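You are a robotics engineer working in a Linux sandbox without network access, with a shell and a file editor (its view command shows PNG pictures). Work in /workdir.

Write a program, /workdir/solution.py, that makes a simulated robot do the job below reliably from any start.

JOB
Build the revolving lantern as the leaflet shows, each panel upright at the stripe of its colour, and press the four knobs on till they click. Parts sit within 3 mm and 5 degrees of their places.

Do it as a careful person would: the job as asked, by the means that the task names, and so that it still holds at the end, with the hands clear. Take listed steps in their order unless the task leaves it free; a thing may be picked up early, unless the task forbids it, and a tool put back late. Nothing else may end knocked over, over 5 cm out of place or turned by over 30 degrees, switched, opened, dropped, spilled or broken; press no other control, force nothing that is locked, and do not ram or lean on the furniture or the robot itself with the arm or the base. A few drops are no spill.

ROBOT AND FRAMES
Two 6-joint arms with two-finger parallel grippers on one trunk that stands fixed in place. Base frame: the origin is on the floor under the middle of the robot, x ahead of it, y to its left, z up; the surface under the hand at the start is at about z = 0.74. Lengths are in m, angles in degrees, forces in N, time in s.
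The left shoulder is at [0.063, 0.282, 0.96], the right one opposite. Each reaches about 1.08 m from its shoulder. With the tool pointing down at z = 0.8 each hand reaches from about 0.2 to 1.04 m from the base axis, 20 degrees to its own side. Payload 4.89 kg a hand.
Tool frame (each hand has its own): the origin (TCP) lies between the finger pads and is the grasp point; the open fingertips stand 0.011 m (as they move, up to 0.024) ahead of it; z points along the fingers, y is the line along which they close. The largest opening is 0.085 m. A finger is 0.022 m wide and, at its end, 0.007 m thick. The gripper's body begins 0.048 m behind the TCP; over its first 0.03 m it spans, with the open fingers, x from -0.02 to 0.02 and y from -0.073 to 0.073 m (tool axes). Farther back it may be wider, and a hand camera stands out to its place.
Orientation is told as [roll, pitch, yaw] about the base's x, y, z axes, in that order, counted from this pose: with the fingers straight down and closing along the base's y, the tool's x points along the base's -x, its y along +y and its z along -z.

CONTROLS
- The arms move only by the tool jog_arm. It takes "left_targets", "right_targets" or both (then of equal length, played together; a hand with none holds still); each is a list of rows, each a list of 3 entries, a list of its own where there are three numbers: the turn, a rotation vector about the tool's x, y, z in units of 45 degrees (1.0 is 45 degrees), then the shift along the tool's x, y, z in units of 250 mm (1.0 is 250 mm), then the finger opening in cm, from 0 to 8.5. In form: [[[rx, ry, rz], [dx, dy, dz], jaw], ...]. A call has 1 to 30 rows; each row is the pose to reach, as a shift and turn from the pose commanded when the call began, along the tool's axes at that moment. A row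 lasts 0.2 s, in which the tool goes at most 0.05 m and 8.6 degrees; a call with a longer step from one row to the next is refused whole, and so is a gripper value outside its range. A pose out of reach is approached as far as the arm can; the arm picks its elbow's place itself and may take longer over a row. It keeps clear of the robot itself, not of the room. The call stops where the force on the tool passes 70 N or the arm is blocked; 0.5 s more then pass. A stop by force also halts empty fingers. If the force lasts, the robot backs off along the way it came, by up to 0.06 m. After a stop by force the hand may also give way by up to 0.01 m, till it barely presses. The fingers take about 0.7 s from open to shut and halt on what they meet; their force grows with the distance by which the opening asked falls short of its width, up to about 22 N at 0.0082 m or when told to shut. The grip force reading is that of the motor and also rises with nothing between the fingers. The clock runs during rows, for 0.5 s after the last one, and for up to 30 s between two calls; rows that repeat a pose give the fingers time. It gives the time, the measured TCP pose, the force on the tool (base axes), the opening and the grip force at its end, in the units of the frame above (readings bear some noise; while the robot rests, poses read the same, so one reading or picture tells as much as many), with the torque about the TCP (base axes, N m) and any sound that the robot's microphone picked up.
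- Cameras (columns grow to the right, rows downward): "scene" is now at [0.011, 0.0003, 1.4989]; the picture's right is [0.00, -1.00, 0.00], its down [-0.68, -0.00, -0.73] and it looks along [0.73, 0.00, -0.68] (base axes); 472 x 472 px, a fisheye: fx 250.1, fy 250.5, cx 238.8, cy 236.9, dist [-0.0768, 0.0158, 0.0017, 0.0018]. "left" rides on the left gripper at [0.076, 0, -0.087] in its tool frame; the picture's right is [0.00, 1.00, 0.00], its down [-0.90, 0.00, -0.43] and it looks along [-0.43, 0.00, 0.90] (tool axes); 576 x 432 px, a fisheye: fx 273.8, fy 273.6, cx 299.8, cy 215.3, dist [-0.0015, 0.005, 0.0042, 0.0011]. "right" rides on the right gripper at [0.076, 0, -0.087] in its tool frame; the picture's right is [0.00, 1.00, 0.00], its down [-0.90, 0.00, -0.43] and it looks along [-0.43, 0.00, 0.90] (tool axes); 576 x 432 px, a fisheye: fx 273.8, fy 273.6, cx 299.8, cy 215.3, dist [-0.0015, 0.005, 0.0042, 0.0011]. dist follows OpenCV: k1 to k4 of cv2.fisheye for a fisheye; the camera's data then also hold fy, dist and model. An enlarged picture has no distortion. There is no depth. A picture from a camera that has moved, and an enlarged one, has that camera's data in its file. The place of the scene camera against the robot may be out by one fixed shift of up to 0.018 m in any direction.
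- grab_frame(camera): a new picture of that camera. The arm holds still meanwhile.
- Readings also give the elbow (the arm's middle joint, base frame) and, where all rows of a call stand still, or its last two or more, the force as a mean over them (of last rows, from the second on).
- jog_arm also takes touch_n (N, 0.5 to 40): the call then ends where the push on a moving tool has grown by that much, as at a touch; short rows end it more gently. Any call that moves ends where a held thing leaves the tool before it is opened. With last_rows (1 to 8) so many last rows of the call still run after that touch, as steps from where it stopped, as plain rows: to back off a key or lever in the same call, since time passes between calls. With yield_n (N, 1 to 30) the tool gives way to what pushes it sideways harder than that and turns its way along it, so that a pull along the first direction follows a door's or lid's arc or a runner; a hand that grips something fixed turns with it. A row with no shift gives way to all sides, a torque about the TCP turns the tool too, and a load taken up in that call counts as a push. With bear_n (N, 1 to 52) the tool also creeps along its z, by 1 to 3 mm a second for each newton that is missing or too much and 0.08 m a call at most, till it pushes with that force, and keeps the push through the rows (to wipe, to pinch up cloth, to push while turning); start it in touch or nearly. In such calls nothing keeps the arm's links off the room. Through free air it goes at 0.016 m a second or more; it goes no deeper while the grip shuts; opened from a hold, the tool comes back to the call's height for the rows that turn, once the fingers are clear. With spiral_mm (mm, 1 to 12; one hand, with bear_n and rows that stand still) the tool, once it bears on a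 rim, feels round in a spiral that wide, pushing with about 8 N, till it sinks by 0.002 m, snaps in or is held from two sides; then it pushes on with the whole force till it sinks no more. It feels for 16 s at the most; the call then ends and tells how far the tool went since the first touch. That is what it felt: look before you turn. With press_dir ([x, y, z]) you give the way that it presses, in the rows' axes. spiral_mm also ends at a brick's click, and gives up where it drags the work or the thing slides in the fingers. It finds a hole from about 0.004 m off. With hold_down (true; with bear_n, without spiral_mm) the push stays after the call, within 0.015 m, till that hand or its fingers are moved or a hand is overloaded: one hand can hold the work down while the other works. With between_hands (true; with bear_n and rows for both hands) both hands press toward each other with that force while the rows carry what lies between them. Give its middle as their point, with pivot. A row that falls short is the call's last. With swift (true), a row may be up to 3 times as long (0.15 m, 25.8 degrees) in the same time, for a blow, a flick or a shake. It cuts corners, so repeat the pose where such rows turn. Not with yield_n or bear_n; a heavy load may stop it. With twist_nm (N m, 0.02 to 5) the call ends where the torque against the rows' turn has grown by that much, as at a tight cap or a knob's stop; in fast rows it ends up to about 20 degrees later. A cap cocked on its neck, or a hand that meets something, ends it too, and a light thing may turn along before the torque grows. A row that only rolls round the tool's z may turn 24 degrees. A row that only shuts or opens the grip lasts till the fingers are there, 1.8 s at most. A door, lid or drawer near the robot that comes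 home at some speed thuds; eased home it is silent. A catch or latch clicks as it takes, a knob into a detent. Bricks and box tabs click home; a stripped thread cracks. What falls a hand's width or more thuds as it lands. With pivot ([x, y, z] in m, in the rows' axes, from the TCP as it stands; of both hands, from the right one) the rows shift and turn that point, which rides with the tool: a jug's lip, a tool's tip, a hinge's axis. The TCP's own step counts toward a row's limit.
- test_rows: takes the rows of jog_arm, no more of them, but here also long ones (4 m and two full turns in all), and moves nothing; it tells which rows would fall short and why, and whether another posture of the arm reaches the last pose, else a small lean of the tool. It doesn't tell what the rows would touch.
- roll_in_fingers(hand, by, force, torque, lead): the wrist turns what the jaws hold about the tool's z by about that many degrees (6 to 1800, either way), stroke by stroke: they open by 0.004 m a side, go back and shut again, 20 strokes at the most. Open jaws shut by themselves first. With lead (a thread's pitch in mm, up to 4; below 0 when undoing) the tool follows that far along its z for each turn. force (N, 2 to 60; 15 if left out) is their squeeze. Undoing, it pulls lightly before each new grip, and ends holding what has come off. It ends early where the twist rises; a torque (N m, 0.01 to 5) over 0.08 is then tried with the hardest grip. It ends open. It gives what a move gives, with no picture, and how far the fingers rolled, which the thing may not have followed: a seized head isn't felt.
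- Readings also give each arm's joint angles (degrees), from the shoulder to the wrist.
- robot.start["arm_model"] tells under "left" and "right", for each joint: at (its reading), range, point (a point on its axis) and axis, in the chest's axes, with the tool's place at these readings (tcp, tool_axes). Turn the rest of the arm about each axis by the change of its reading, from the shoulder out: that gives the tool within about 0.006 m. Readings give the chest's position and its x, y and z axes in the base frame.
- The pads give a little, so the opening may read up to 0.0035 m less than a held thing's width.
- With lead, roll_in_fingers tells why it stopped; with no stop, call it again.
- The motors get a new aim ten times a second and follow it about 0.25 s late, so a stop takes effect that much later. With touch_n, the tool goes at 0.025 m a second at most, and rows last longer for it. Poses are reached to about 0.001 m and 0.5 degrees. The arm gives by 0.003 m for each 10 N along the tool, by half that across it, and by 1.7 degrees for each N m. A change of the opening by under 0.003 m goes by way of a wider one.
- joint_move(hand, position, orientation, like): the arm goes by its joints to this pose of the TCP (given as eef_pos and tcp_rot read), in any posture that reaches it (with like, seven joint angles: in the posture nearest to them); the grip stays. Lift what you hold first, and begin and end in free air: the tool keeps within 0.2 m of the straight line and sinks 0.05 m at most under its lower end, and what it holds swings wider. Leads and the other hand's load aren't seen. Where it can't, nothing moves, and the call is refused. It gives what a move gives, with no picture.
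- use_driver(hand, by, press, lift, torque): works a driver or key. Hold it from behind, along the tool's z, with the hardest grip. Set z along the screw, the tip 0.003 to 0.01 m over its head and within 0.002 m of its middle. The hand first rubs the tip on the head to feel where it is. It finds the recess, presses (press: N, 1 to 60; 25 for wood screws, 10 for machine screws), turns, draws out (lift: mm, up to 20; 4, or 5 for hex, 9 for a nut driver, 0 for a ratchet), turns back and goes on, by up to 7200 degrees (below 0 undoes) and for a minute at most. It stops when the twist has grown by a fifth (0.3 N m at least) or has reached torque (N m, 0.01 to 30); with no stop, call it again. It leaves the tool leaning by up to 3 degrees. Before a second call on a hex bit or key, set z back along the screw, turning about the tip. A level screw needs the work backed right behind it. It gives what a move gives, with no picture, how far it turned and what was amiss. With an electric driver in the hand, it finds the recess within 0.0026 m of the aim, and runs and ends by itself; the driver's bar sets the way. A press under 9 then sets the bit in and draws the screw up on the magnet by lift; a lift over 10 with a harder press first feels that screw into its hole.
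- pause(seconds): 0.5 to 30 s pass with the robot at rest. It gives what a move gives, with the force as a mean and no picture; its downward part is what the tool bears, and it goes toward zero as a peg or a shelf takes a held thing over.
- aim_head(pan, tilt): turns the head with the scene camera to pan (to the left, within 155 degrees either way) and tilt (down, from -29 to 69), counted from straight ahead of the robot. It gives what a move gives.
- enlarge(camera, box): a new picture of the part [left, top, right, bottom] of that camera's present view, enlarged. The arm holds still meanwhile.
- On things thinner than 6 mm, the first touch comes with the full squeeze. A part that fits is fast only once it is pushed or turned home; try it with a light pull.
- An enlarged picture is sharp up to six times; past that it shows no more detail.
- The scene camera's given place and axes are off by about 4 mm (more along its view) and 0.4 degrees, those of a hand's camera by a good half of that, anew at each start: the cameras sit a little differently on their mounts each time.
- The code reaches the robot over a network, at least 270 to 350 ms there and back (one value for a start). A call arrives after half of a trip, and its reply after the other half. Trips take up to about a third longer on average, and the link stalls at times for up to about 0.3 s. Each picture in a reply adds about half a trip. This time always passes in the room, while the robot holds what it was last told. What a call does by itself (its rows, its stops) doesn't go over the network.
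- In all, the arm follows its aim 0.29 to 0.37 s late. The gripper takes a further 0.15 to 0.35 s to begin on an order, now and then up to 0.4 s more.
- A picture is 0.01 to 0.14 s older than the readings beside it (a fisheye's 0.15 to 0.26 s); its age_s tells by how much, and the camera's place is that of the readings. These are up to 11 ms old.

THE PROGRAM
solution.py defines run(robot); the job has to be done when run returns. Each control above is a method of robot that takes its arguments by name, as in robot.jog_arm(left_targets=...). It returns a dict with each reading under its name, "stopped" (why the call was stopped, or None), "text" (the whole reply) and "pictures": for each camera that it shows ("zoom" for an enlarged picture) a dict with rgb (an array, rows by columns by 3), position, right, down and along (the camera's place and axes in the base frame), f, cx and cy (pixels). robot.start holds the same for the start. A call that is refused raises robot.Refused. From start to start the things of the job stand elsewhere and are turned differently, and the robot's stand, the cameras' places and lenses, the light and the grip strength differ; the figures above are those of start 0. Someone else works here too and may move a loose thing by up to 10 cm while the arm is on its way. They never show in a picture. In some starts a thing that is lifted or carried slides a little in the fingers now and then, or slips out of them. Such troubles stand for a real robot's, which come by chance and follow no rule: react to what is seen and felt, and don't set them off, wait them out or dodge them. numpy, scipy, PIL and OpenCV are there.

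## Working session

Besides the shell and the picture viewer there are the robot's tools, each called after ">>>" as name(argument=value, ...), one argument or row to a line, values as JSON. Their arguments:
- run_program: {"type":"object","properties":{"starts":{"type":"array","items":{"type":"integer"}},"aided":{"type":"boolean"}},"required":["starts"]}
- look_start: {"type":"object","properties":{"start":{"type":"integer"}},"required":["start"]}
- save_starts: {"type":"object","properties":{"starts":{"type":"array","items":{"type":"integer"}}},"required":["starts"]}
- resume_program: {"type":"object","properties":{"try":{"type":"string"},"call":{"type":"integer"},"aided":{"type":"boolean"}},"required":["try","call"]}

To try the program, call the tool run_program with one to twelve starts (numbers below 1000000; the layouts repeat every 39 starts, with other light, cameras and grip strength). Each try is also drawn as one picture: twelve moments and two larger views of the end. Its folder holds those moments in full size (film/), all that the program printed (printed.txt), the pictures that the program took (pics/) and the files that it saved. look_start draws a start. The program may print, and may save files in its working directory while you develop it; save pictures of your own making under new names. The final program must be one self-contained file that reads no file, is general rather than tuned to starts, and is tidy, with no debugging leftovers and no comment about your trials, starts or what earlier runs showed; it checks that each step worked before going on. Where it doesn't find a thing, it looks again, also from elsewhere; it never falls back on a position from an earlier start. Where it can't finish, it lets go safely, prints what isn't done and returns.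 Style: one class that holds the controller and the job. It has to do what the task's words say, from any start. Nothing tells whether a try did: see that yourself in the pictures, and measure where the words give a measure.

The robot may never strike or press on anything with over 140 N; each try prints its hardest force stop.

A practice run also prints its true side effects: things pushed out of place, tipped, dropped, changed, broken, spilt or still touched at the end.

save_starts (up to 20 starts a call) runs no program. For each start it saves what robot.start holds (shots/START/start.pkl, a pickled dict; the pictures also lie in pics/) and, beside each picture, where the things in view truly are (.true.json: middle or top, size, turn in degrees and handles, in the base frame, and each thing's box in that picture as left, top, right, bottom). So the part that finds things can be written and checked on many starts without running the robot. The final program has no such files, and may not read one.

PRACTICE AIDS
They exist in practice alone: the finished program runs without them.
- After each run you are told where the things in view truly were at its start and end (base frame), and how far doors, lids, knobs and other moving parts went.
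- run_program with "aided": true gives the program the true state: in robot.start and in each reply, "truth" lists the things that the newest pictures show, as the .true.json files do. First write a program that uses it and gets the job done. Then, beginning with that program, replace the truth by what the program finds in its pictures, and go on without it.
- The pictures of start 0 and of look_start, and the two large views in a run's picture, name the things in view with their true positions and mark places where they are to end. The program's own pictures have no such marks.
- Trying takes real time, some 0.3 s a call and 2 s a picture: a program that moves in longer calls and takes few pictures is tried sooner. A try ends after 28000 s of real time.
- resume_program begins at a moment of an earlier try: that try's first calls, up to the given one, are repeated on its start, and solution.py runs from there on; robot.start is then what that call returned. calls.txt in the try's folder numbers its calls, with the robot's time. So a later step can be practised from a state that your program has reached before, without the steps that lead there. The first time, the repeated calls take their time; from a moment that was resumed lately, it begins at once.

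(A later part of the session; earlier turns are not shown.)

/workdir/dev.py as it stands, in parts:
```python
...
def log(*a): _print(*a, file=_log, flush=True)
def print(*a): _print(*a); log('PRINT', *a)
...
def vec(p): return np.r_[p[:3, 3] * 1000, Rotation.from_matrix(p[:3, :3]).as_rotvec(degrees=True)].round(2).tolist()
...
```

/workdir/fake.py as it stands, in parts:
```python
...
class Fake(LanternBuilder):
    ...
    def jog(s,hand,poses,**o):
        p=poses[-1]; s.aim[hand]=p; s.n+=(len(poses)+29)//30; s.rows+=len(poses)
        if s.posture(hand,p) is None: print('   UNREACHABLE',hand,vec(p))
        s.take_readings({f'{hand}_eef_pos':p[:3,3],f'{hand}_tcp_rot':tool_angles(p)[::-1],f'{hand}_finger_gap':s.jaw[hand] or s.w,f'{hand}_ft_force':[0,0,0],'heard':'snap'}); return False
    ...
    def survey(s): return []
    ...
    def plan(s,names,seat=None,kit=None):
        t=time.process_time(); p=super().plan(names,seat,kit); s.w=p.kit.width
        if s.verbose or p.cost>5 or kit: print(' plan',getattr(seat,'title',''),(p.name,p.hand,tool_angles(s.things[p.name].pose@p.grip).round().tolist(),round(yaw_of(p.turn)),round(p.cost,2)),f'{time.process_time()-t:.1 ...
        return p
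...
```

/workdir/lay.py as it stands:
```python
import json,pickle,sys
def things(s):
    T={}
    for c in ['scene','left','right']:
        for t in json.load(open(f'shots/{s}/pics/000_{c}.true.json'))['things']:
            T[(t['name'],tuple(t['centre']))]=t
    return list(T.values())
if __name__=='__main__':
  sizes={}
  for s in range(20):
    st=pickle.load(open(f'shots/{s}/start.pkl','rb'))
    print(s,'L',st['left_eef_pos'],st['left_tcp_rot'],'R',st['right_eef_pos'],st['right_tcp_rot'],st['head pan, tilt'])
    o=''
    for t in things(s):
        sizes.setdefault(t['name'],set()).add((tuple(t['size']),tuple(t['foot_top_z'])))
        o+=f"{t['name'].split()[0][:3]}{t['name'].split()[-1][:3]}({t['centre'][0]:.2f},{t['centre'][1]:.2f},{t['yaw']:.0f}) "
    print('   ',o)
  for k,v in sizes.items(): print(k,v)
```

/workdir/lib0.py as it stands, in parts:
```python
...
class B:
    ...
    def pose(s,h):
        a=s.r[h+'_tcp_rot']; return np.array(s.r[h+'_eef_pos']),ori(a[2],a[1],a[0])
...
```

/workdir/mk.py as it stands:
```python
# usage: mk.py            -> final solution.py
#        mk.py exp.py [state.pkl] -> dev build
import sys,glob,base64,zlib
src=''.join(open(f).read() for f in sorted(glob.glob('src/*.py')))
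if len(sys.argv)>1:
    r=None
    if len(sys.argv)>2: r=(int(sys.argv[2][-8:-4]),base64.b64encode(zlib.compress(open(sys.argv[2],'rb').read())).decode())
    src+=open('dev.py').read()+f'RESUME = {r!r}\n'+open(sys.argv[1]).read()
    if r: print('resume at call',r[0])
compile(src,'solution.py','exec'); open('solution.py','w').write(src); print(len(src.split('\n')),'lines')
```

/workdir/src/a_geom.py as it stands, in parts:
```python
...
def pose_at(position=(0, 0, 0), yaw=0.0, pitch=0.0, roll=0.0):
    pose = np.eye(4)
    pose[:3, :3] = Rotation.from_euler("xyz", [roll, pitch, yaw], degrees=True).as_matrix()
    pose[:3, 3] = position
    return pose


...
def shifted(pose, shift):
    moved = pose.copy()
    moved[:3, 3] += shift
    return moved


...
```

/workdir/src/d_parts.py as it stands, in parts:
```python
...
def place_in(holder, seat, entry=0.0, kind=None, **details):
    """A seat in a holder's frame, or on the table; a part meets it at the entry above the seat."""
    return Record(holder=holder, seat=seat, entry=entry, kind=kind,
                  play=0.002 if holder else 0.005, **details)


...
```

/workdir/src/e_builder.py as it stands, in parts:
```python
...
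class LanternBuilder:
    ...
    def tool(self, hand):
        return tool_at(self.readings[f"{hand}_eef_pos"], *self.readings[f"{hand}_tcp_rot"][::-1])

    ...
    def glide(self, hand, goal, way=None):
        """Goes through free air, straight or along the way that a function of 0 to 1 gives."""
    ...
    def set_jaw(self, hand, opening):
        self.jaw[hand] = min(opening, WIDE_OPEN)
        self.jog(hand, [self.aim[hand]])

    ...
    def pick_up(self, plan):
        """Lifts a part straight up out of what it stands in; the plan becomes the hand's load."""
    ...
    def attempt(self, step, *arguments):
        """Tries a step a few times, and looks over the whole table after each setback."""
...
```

```bash
cd /workdir; sed -i 's/p\.cost>5/False/; s/round(p\.cost,2)/0/' fake.py; timeout 500 python fake.py q 3 | tail -12
cat > xk.py <<'E'
# knobs are lifted and dropped on purpose, then found and stood up
def experiment(b):
    rng=np.random.default_rng(int(b.tool('left')[0,3]*1e6))
    b.attempt(b.calibrate); b.attempt(b.take_stock)
    for name in ['knob 0','knob 1','knob 2','knob 3']*2:
        t=b.things[name]
        try:
            load=b.plan([name],place_in(None,t.pose.copy())); b.pick_up(load); hand=load.hand
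            b.glide(hand,shifted(b.aim[hand],-rng.uniform(.015,.04)*Z)@pose_at(pitch=rng.choice([-1,1])*rng.uniform(15,30)))
            log('PRINT DROPPING',name); b.jaw[hand]=load.kit.width+.004; b.jog(hand,[b.aim[hand]]*3); b.set_jaw(hand,0)
        except RuntimeError as e: print('lay',name,e)
        if t.fall:
            b.survey()
            try: b.attempt(b.put_in_order)
            except RuntimeError as e: print(e); t.fall=None
        log('PRINT STANDS',name,vec(t.pose))
E
python mk.py xk.py
```

```text
== start 3 {'floor': (0.875, 0.079, 0), 'post block': (0.776, -0.149, 20), 'rack': (0.873, 0.309, 6), 'frame': (1.064, -0.231, -40), 'drum': (0.986, 0.512, 0), 'candle': (0.984, -0.455, 0), 'knob 0': (0.73, 0.348, 0), 'knob 1': (0.795, 0.586, 0), 'knob 2': (0.756, 0.453, 0), 'knob 3': (0.855, 0.48, 0)}
 SHIFT rack [0. 0. 0.] [] 0.2s
 SHIFT floor [-0.1089 -0.0154 -0.    ] [] 18.2s
 plan  ('floor', 'left', [-20.0, -30.0, -0.0], 0, 0) 2.5s
 plan  ('floor', 'left', [0.0, -18.0, -0.0], 0, 0) 0.1s
The lantern is built.
 calls 324 rows 2432 pics 109 59s
1872 lines
```

>>> run_program(
  starts=[3,8],
)

```text
start 3: the program ran to its end; ended at 2577 s after 846 calls; force stops 0; side effects: none; picture: runs/035_start3/film.png
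truly, at the start (base frame, m): stub candle middle [0.985, -0.454, 0.759], turned 70.0 degrees; picture drum middle [0.989, 0.514, 0.784], turned 86.0 degrees; grooved post middle [0.75, -0.075, 0.836], turned -70.0 degrees; grooved post middle [0.767, -0.124, 0.836], turned -70.0 degrees; grooved post middle [0.785, -0.173, 0.836], turned -70.0 degrees; grooved post middle [0.803, -0.222, 0.836], turned -70.0 degrees; red blossom panel middle [0.89, 0.312, 0.813], turned -84.0 degrees; yellow butterfly panel middle [0.807, 0.303, 0.813], turned -84.0 degrees; green lotus panel middle [0.932, 0.316, 0.813], turned -84.0 degrees; blue moon panel middle [0.848, 0.307, 0.813], turned -84.0 degrees; top frame middle [1.065, -0.23, 0.744], turned -130.0 degrees; corner knob middle [0.755, 0.455, 0.752], turned 172.0 degrees; corner knob middle [0.794, 0.588, 0.752], turned 175.0 degrees; corner knob middle [0.73, 0.349, 0.752], turned -98.0 degrees; corner knob middle [0.854, 0.481, 0.752], turned -101.0 degrees; post block middle [0.776, -0.148, 0.755], turned -70.0 degrees
truly, at the end (base frame, m): stub candle middle [0.985, -0.454, 0.759], turned 70.0 degrees; picture drum middle [0.989, 0.514, 0.784], turned 86.0 degrees; grooved post middle [0.75, -0.075, 0.836], turned -70.0 degrees; grooved post middle [0.767, -0.124, 0.836], turned -70.0 degrees; grooved post middle [0.785, -0.173, 0.836], turned -70.0 degrees; grooved post middle [0.803, -0.222, 0.836], turned -70.0 degrees; red blossom panel middle [0.89, 0.312, 0.813], turned -84.0 degrees; yellow butterfly panel middle [0.807, 0.303, 0.813], turned -84.0 degrees; green lotus panel middle [0.932, 0.316, 0.813], turned -84.0 degrees; blue moon panel middle [0.848, 0.307, 0.813], turned -84.0 degrees; top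 frame middle [1.065, -0.23, 0.744], turned -130.0 degrees; corner knob middle [0.736, 0.522, 0.752], turned -175.0 degrees; corner knob middle [0.81, 0.639, 0.752], turned 85.0 degrees; corner knob middle [0.772, 0.365, 0.749], turned -20.0 degrees; corner knob middle [0.831, 0.492, 0.752], turned -152.0 degrees; panel block middle [0.873, 0.31, 0.753], turned -84.0 degrees
lay knob 0 the fingers missed knob 0
lay knob 1 knob 1 slipped out of the fingers
solution.py:1560: UserWarning: Gimbal lock detected. Setting third angle to zero since it is not possible to uniquely determine all angles.
  return self.plan([name], place_in(None, pose), kit)
lay knob 2 knob 2 slipped out of the fingers
Setback: no hand can set knob 2 upright.
Setback: no hand can set knob 2 upright.
Setback: no hand can set knob 2 upright.
Setback: no hand can set knob 2 upright.
Setback: no hand can set knob 2 upright.
the step 'put in order' failed again and again
lay knob 3 knob 3 slipped out of the fingers
lay knob 0 knob 0 slipped out of the fingers
lay knob 1 knob 1 slipped out of the fingers
lay knob 2 no hand can bring knob 2 to where it belongs
lay knob 3 knob 3 slipped out of the fingers

start 8: the program ran to its end; ended at 2743 s after 883 calls; force stops 0; side effects: none; picture: runs/035_start8/film.png
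truly, at the start (base frame, m): stub candle middle [0.837, -0.24, 0.759], turned 146.0 degrees; picture drum middle [0.991, 0.328, 0.784], turned 39.0 degrees; grooved post middle [0.767, -0.119, 0.836], turned -90.0 degrees; grooved post middle [0.767, -0.171, 0.836], turned -90.0 degrees; grooved post middle [0.767, -0.223, 0.836], turned -90.0 degrees; grooved post middle [0.766, -0.275, 0.836], turned -90.0 degrees; red blossom panel middle [0.844, 0.266, 0.813], turned -90.0 degrees; yellow butterfly panel middle [0.76, 0.267, 0.813], turned -90.0 degrees; green lotus panel middle [0.886, 0.266, 0.813], turned -90.0 degrees; blue moon panel middle [0.802, 0.266, 0.813], turned -90.0 degrees; top frame middle [1.007, -0.198, 0.744], turned -50.0 degrees; corner knob middle [0.702, 0.313, 0.752], turned -121.0 degrees; corner knob middle [0.671, 0.355, 0.752], turned 32.0 degrees; corner knob middle [0.736, 0.399, 0.752], turned -73.0 degrees; corner knob middle [0.782, 0.49, 0.752], turned 30.0 degrees; panel block middle [0.827, 0.266, 0.753], turned -90.0 degrees
truly, at the end (base frame, m): stub candle middle [0.837, -0.24, 0.759], turned 146.0 degrees; picture drum middle [0.991, 0.328, 0.784], turned 39.0 degrees; grooved post middle [0.767, -0.119, 0.836], turned -90.0 degrees; grooved post middle [0.767, -0.171, 0.836], turned -90.0 degrees; grooved post middle [0.767, -0.223, 0.836], turned -90.0 degrees; grooved post middle [0.766, -0.275, 0.836], turned -90.0 degrees; red blossom panel middle [0.844, 0.266, 0.813], turned -90.0 degrees; yellow butterfly panel middle [0.759, 0.267, 0.813], turned -90.0 degrees; green lotus panel middle [0.886, 0.266, 0.813], turned -90.0 degrees; blue moon panel middle [0.802, 0.266, 0.813], turned -90.0 degrees;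 top frame middle [1.007, -0.198, 0.744], turned -50.0 degrees; corner knob middle [0.66, 0.273, 0.752], turned -98.0 degrees; corner knob middle [0.72, 0.355, 0.749], turned 90.0 degrees; corner knob middle [0.703, 0.38, 0.75], turned 57.0 degrees; corner knob middle [0.652, 0.428, 0.752], turned -175.0 degrees; panel block middle [0.827, 0.266, 0.753], turned -90.0 degrees
lay knob 0 knob 0 slipped out of the fingers
solution.py:1560: UserWarning: Gimbal lock detected. Setting third angle to zero since it is not possible to uniquely determine all angles.
  return self.plan([name], place_in(None, pose), kit)
lay knob 1 knob 1 slipped out of the fingers
Setback: something is in the way of knob 1.
Setback: something is in the way of knob 1.
Setback: something is in the way of knob 1.
Setback: something is in the way of knob 1.
Setback: no hand can set knob 1 upright.
the step 'put in order' failed again and again
lay knob 2 knob 2 slipped out of the fingers
lay knob 3 knob 3 slipped out of the fingers
Setback: no hand can set knob 3 upright.
Setback: no hand can set knob 3 upright.
Setback: no hand can set knob 3 upright.
Setback: no hand can set knob 3 upright.
Setback: no hand can set knob 3 upright.
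the step 'put in order' failed again and again
lay knob 0 knob 0 slipped out of the fingers
lay knob 1 no hand can bring knob 1 to where it belongs
lay knob 2 knob 2 slipped out of the fingers
lay knob 3 no hand can bring knob 3 to where it belongs
```

```bash
cd /workdir; for r in 035_start3 035_start8; do echo "## $r"; grep -n "^==\|^PRINT\|^ plan\|STOP\|SURVEY\|inhand" runs/$r/log.txt | cut -c1-200 | sed 's/STOP stopped.*/STOP/' | head -90; done
```

```text
## 035_start3
139: SURVEY missing []
140: plan ['knob 0'] ('knob 0', 'left', array([20.,  0.,  0.]), array([0.    , 0.    , 0.0272]), 0, np.float64(0.0)) 3.1s
155:PRINT lay knob 0 the fingers missed knob 0
156:PRINT STANDS knob 0 [756.01, 454.23, 740.81, 0.0, 0.0, 0.0]
157: plan ['knob 1'] ('knob 1', 'left', array([20.,  0.,  0.]), array([0.    , 0.    , 0.0272]), 0, np.float64(0.0)) 3.5s
169:PRINT DROPPING knob 1
176:PRINT lay knob 1 knob 1 slipped out of the fingers
218: SURVEY missing []
219:== STANDUP knob 1 call 109 t303.9
247: plan ['knob 1'] ('knob 1', 'left', array([   0.,   90., -180.]), array([-0.0212,  0.    ,  0.007 ]), 0, np.float64(0.0)) 0.1s
263:  inhand [-0.65, -0.54, -0.97, 0.3, 0.43, 0.04]
266:  inhand [-0.46, 0.01, 0.61, -0.0, -0.1, -0.21]
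268:   j145 t432.4 l n9 {'touch_n': 2.5} p[0.8221, 0.6358, 0.7714] r[0.1, -0.4, -0.2] F[0.9, 0.2, 0.7] T[0.01, 0.01, 0.0] g0.0184  STOP
269:   j146 t434.0 l n6 {'touch_n': 3} p[0.8221, 0.6358, 0.7713] r[0.1, -0.4, -0.2] F[1.0, 0.1, 1.5] T[-0.02, -0.02, 0.01] g0.0184  STOP
300: plan ['knob 1'] ('knob 1', 'left', array([180.,  50.,   0.]), array([-0.0185,  0.    ,  0.0195]), -80, np.float64(0.0)) 0.5s
316:  inhand [-0.42, 0.08, -1.36, -0.05, -0.02, 0.01]
319:  inhand [-0.1, -0.18, 0.27, 0.12, -0.88, 0.02]
321:   j185 t536.8 l n9 {'touch_n': 2.5} p[0.809, 0.653, 0.7639] r[0.4, 50.8, 100.5] F[0.7, 0.4, 1.2] T[-0.01, -0.01, -0.04] g0.0185  STOP
322:   j186 t538.3 l n3 {'touch_n': 3} p[0.809, 0.653, 0.7639] r[0.4, 50.8, 100.5] F[0.7, 0.5, 0.6] T[0.02, -0.02, 0.0] g0.0185  STOP
353:PRINT STANDS knob 1 [812.54, 635.36, 740.81, 0.0, 0.0, 0.0]
354: plan ['knob 2'] ('knob 2', 'left', array([0., 0., 0.]), array([0.    , 0.    , 0.0272]), 0, np.float64(0.0)) 3.3s
369:PRINT DROPPING knob 2
376:PRINT lay knob 2 knob 2 slipped out of the fingers
413: SURVEY missing []
414:== STANDUP knob 2 call 238 t678.5
442:PRINT Setback: no hand can set knob 2 upright.
484: SURVEY missing []
485:== STANDUP knob 2 call 273 t793.4
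513:PRINT Setback: no hand can set knob 2 upright.
550: SURVEY missing []
551:== STANDUP knob 2 call 308 t917.8
579:PRINT Setback: no hand can set knob 2 upright.
616: SURVEY missing []
617:== STANDUP knob 2 call 337 t1026.0
645:PRINT Setback: no hand can set knob 2 upright.
685: SURVEY missing []
686:== STANDUP knob 2 call 372 t1140.1
714:PRINT Setback: no hand can set knob 2 upright.
715:PRINT the step 'put in order' failed again and again
716:PRINT STANDS knob 2 [772.97, 352.98, 750.45, -80.08, 77.79, 63.32]
717: plan ['knob 3'] ('knob 3', 'left', array([20.,  0.,  0.]), array([0.    , 0.    , 0.0272]), 0, np.float64(0.0)) 3.7s
732:PRINT DROPPING knob 3
739:PRINT lay knob 3 knob 3 slipped out of the fingers
777: SURVEY missing []
778:== STANDUP knob 3 call 426 t1316.9
806:PRINT STANDS knob 3 [817.92, 456.93, 740.81, 0.0, 0.0, 0.0]
807: plan ['knob 0'] ('knob 0', 'left', array([20.,  0.,  0.]), array([0.    , 0.    , 0.0272]), 0, np.float64(0.0)) 3.6s
822:PRINT DROPPING knob 0
829:PRINT lay knob 0 knob 0 slipped out of the fingers
868: SURVEY missing []
869:== STANDUP knob 0 call 481 t1493.5
897: plan ['knob 0'] ('knob 0', 'left', array([180.,  50.,   0.]), array([-0.0185,  0.    ,  0.0195]), -100, np.float64(0.0)) 0.6s
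912:  inhand [-2.41, -0.2, -0.93, 0.2, 1.29, 0.09]
915:  inhand [0.65, 0.2, -0.15, -0.15, -1.68, -0.04]
917:   j516 t1613.5 l n9 {'touch_n': 2.5} p[0.7394, 0.5389, 0.7638] r[0.4, 50.4, 80.2] F[0.4, -0.6, 0.8] T[-0.05, -0.02, -0.02] g0.0184  STOP
918:   j517 t1615.0 l n2 {'touch_n': 3} p[0.7394, 0.5389, 0.7638] r[0.4, 50.4, 80.2] F[-0.3, -0.9, 1.0] T[-0.01, -0.01, -0.02] g0.0184  STOP
949:PRINT STANDS knob 0 [736.3, 521.63, 740.81, 0.0, 0.0, 0.0]
950: plan ['knob 1'] ('knob 1', 'left', array([20.,  0.,  0.]), array([0.    , 0.    , 0.0272]), 0, np.float64(0.0)) 3.6s
965:PRINT DROPPING knob 1
972:PRINT lay knob 1 knob 1 slipped out of the fingers
1011: SURVEY missing []
1012:== STANDUP knob 1 call 575 t1773.1
1040: plan ['knob 1'] ('knob 1', 'left', array([  0., -90.,   0.]), array([-0.0212,  0.    ,  0.007 ]), 0, np.float64(0.0)) 0.1s
1056:  inhand [1.36, 0.83, -3.93, -0.39, 1.48, 0.08]
1059:  inhand [0.08, -0.06, -1.01, 0.04, 0.93, 0.11]
1061:   j611 t1910.3 l n9 {'touch_n': 2.5} p[0.8155, 0.6353, 0.7693] r[-0.3, -2.3, -179.9] F[-0.3, -0.1, -0.6] T[-0.02, 0.0, -0.01] g0.0191  STOP
1062:   j612 t1911.8 l n8 {'touch_n': 3} p[0.8157, 0.6356, 0.769] r[-0.3, -2.2, -179.9] F[0.0, -0.1, 0.7] T[0.0, 0.03, -0.01] g0.0191  STOP
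1094: plan ['knob 1'] ('knob 1', 'left', array([   0.,   90., -180.]), array([-0.0212,  0.    ,  0.007 ]), 0, np.float64(0.0)) 0.1s
1109:  inhand [2.58, -0.67, -1.59, 0.34, -7.48, 0.01]
1112:  inhand [0.5, -0.12, -0.53, 0.04, -1.36, 0.12]
1114:   j651 t2018.9 l n9 {'touch_n': 2.5} p[0.8245, 0.6402, 0.77] r[0.4, 8.9, 0.3] F[-0.7, 0.4, 0.8] T[0.03, 0.02, 0.01] g0.0186  STOP
1115:   j652 t2020.5 l n7 {'touch_n': 3} p[0.8246, 0.64, 0.77] r[0.4, 8.9, 0.3] F[0.9, 0.1, 1.2] T[0.02, 0.03, 0.04] g0.0186  STOP
1146: plan ['knob 1'] ('knob 1', 'left', array([180.,  50.,   0.]), array([-0.0185,  0.    ,  0.0195]), -80, np.float64(0.0)) 0.5s
1162:  inhand [0.61, 0.1, -3.7, -0.03, -0.36, 0.03]
1165:  inhand [0.11, -0.25, 0.09, 0.12, -0.82, -0.03]
1167:   j691 t2127.1 l n9 {'touch_n': 2.5} p[0.808, 0.6525, 0.7638] r[-0.2, 51.2, 99.7] F[-0.1, -0.3, 0.4] T[-0.04, 0.01, 0.02] g0.0185  STOP
1168:   j692 t2128.7 l n6 {'touch_n': 3} p[0.808, 0.6525, 0.7638] r[-0.2, 51.3, 99.7] F[0.1, -0.7, -0.2] T[0.02, 0.01, 0.02] g0.0185  STOP
1199:PRINT STANDS knob 1 [810.35, 637.82, 740.81, 0.0, 0.0, 0.0]
1200:PRINT lay knob 2 no hand can bring knob 2 to where it belongs
1201:PRINT STANDS knob 2 [771.62, 352.24, 750.41, -76.84, 80.32, 58.39]
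1202: plan ['knob 3'] ('knob 3', 'left', array([20.,  0.,  0.]), array([0.    , 0.    , 0.0272]), 0, np.float64(0.0)) 4.1s
1215:PRINT DROPPING knob 3
1222:PRINT lay knob 3 knob 3 slipped out of the fingers
1263: SURVEY missing []
1264:== STANDUP knob 3 call 748 t2282.4
1292: plan ['knob 3'] ('knob 3', 'left', array([   0.,   90., -180.]), array([-0.0212,  0.    ,  0.007 ]), 0, np.float64(0.0)) 0.1s
1311:  inhand [1.0, -0.95, -1.16, 0.52, -1.39, -0.01]
1314:  inhand [0.9, 0.16, 0.24, -0.09, -2.46, 0.04]
1316:   j787 t2425.6 l n9 {'touch_n': 2.5} p[0.8392, 0.5069, 0.7707] r[0.4, 3.7, -0.2] F[-0.8, 0.2, 1.1] T[0.03, -0.01, 0.04] g0.0185  STOP
1317:   j788 t2427.3 l n6 {'touch_n': 3} p[0.8392, 0.5069, 0.7707] r[0.4, 3.7, -0.2] F[0.8, 0.2, 1.0] T[-0.02, -0.03, 0.0] g0.0185  STOP
## 035_start8
148: SURVEY missing []
149: plan ['knob 0'] ('knob 0', 'left', array([20.,  0.,  0.]), array([0.    , 0.    , 0.0272]), 0, np.float64(0.0)) 2.7s
163:PRINT DROPPING knob 0
170:PRINT lay knob 0 knob 0 slipped out of the fingers
208: SURVEY missing []
209:== STANDUP knob 0 call 101 t278.3
237: plan ['knob 0'] ('knob 0', 'left', array([   0.,   90., -180.]), array([-0.0212,  0.    ,  0.007 ]), 0, np.float64(0.0)) 0.1s
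253:  inhand [0.89, -0.12, -3.98, 0.06, -2.33, -0.05]
256:  inhand [0.08, 0.03, -0.02, -0.02, -1.07, 0.03]
258:   j137 t401.0 l n9 {'touch_n': 2.5} p[0.7146, 0.4951, 0.7665] r[-0.1, 3.3, -0.1] F[0.1, -1.0, 0.0] T[-0.03, 0.02, 0.03] g0.0183  STOP
259:   j138 t402.5 l n6 {'touch_n': 3} p[0.7146, 0.4952, 0.7665] r[-0.1, 3.3, -0.1] F[-0.3, 0.9, 0.3] T[-0.03, 0.0, 0.02] g0.0183  STOP
290: plan ['knob 0'] ('knob 0', 'left', array([180.,  50.,   0.]), array([-0.0185,  0.    ,  0.0195]), -120, np.float64(0.0)) 0.4s
305:  inhand [-1.63, -0.67, -1.36, 0.35, -1.52, -0.03]
308:  inhand [0.15, -0.11, 0.01, 0.01, -0.83, -0.06]
310:   j176 t505.0 l n8 {'touch_n': 2.5} p[0.7303, 0.5107, 0.7635] r[0.2, 52.3, 60.0] F[-0.4, 0.2, 0.3] T[0.0, 0.01, 0.04] g0.0183  STOP
311:   j177 t506.6 l n4 {'touch_n': 3} p[0.7303, 0.5107, 0.7635] r[0.2, 52.3, 60.0] F[0.4, -0.3, 0.5] T[-0.02, 0.0, -0.03] g0.0183  STOP
342:PRINT STANDS knob 0 [720.58, 497.11, 739.34, 0.0, 0.0, 0.0]
343: plan ['knob 1'] ('knob 1', 'left', array([-20.,   0.,   0.]), array([0.    , 0.    , 0.0272]), 0, np.float64(0.0)) 3.1s
356:PRINT DROPPING knob 1
363:PRINT lay knob 1 knob 1 slipped out of the fingers
403: SURVEY missing []
404:== STANDUP knob 1 call 227 t638.3
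432: plan ['knob 1'] ('knob 1', 'left', array([   0.,   90., -180.]), array([-0.0212,  0.    ,  0.007 ]), 0, np.float64(0.0)) 0.1s
440:   j249 t729.9 l n15 {'touch_n': 5} p[0.7165, 0.373, 0.8041] r[-0.4, 9.9, -35.2] F[-0.5, -0.1, 1.1] T[-0.08, -0.07, -0.03] g0.0388  STOP
442:PRINT Setback: something is in the way of knob 1.
485: SURVEY missing []
486:== STANDUP knob 1 call 272 t782.3
514: plan ['knob 1'] ('knob 1', 'left', array([   0.,   90., -180.]), array([-0.0212,  0.    ,  0.007 ]), 0, np.float64(0.0)) 0.1s
522:   j294 t876.0 l n15 {'touch_n': 5} p[0.7145, 0.3733, 0.8036] r[0.1, 8.9, -34.9] F[-0.4, -0.5, 0.4] T[-0.02, -0.01, -0.02] g0.039  STOP
524:PRINT Setback: something is in the way of knob 1.
571: SURVEY missing []
572:== STANDUP knob 1 call 317 t929.8
600: plan ['knob 1'] ('knob 1', 'left', array([   0.,   90., -180.]), array([-0.0212,  0.    ,  0.007 ]), 0, np.float64(0.0)) 0.1s
608:   j339 t1028.1 l n15 {'touch_n': 5} p[0.7151, 0.3731, 0.8031] r[-0.5, 9.6, -34.5] F[-0.4, 0.4, 1.5] T[-0.03, -0.01, 0.0] g0.0397  STOP
610:PRINT Setback: something is in the way of knob 1.
653: SURVEY missing []
654:== STANDUP knob 1 call 356 t1068.4
682: plan ['knob 1'] ('knob 1', 'left', array([   0.,   90., -180.]), array([-0.0212,  0.    ,  0.007 ]), 0, np.float64(0.0)) 0.1s
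690:   j378 t1158.5 l n15 {'touch_n': 5} p[0.7133, 0.374, 0.8022] r[-0.1, 8.1, -34.2] F[-0.2, 0.3, 0.3] T[-0.06, -0.05, -0.02] g0.0393  STOP
692:PRINT Setback: something is in the way of knob 1.
737: SURVEY missing []
738:== STANDUP knob 1 call 401 t1210.7
766:PRINT Setback: no hand can set knob 1 upright.
767:PRINT the step 'put in order' failed again and again
768:PRINT STANDS knob 1 [713.78, 373.9, 747.18, -102.73, 32.65, 110.55]
769: plan ['knob 2'] ('knob 2', 'left', array([  0., -10.,   0.]), array([-0.0028,  0.    ,  0.0287]), 0, np.float64(0.0)) 3.9s
782:PRINT DROPPING knob 2
789:PRINT lay knob 2 knob 2 slipped out of the fingers
835: SURVEY missing []
836:== STANDUP knob 2 call 454 t1384.0
864: plan ['knob 2'] ('knob 2', 'left', array([   0.,   90., -180.]), array([-0.0212,  0.    ,  0.007 ]), 0, np.float64(0.0)) 0.1s
879:  inhand [0.74, 0.01, -1.47, -0.0, -1.47, 0.03]
882:  inhand [0.41, -0.05, -0.35, 0.03, -0.85, -0.02]
884:   j489 t1504.7 l n9 {'touch_n': 2.5} p[0.6542, 0.2475, 0.7692] r[-0.2, 2.4, -0.1] F[-0.2, 0.4, -0.2] T[0.0, 0.02, 0.0] g0.0188  STOP
885:   j490 t1506.3 l n7 {'touch_n': 3} p[0.6542, 0.2475, 0.7692] r[-0.2, 2.4, -0.2] F[0.2, -0.1, 0.5] T[-0.01, -0.02, 0.04] g0.0188  STOP
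916: plan ['knob 2'] ('knob 2', 'left', array([180.,  50.,   0.]), array([-0.0185,  0.    ,  0.0195]), 100, np.float64(0.0)) 0.5s
932:  inhand [-0.9, 0.36, -1.84, -0.17, 2.01, 0.05]
935:  inhand [1.27, 0.17, -1.36, -0.15, -1.21, -0.06]
937:   j529 t1608.1 l n8 {'touch_n': 2.5} p[0.651, 0.2404, 0.7642] r[-0.7, 49.2, -80.4] F[0.9, 0.3, 0.8] T[0.07, 0.0, 0.03] g0.0184  STOP
938:   j530 t1609.7 l n7 {'touch_n': 3} p[0.651, 0.2404, 0.7642] r[-0.7, 49.2, -80.4] F[0.5, 0.1, 0.0] T[-0.02, 0.0, -0.01] g0.0184  STOP
971:PRINT STANDS knob 2 [648.85, 257.14, 739.34, 0.0, 0.0, 0.0]
972: plan ['knob 3'] ('knob 3', 'left', array([0., 0., 0.]), array([0.    , 0.    , 0.0272]), 0, np.float64(0.0)) 4.7s
987:PRINT DROPPING knob 3
994:PRINT lay knob 3 knob 3 slipped out of the fingers
1036: SURVEY missing []
1037:== STANDUP knob 3 call 590 t1771.5
1065:PRINT Setback: no hand can set knob 3 upright.
1099: SURVEY missing []
1100:== STANDUP knob 3 call 619 t1883.4
1128:PRINT Setback: no hand can set knob 3 upright.
1166: SURVEY missing []
1167:== STANDUP knob 3 call 654 t1998.6
1195:PRINT Setback: no hand can set knob 3 upright.
1235: SURVEY missing []
1236:== STANDUP knob 3 call 689 t2122.9
1264:PRINT Setback: no hand can set knob 3 upright.
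1302: SURVEY missing []
1303:== STANDUP knob 3 call 718 t2234.5
1331:PRINT Setback: no hand can set knob 3 upright.
1332:PRINT the step 'put in order' failed again and again
1333:PRINT STANDS knob 3 [709.56, 355.48, 748.83, 0.26, 93.66, -0.22]
1334: plan ['knob 0'] ('knob 0', 'left', array([20.,  0.,  0.]), array([0.    , 0.    , 0.0272]), 0, np.float64(0.0)) 2.7s
1349:PRINT DROPPING knob 0
1356:PRINT lay knob 0 knob 0 slipped out of the fingers
1396: SURVEY missing []
1397:== STANDUP knob 0 call 773 t2399.3
1425:PRINT STANDS knob 0 [652.69, 427.92, 739.34, 0.0, 0.0, 0.0]
1426:PRINT lay knob 1 no hand can bring knob 1 to where it belongs
1427:PRINT STANDS knob 1 [713.41, 373.78, 746.82, -97.16, 30.88, 114.43]
1428: plan ['knob 2'] ('knob 2', 'left', array([0., 0., 0.]), array([0.    , 0.    , 0.0272]), 0, np.float64(0.0)) 4.1s
```

```bash
cd /workdir; python mk.py; cp solution.py bak/final_v1.py; python -W error -c "
import solution; print(solution.run)"; awk 'length>100' solution.py | wc -l
```

```text
1765 lines
<function run at 0x7f7b0bd97740>
0
```

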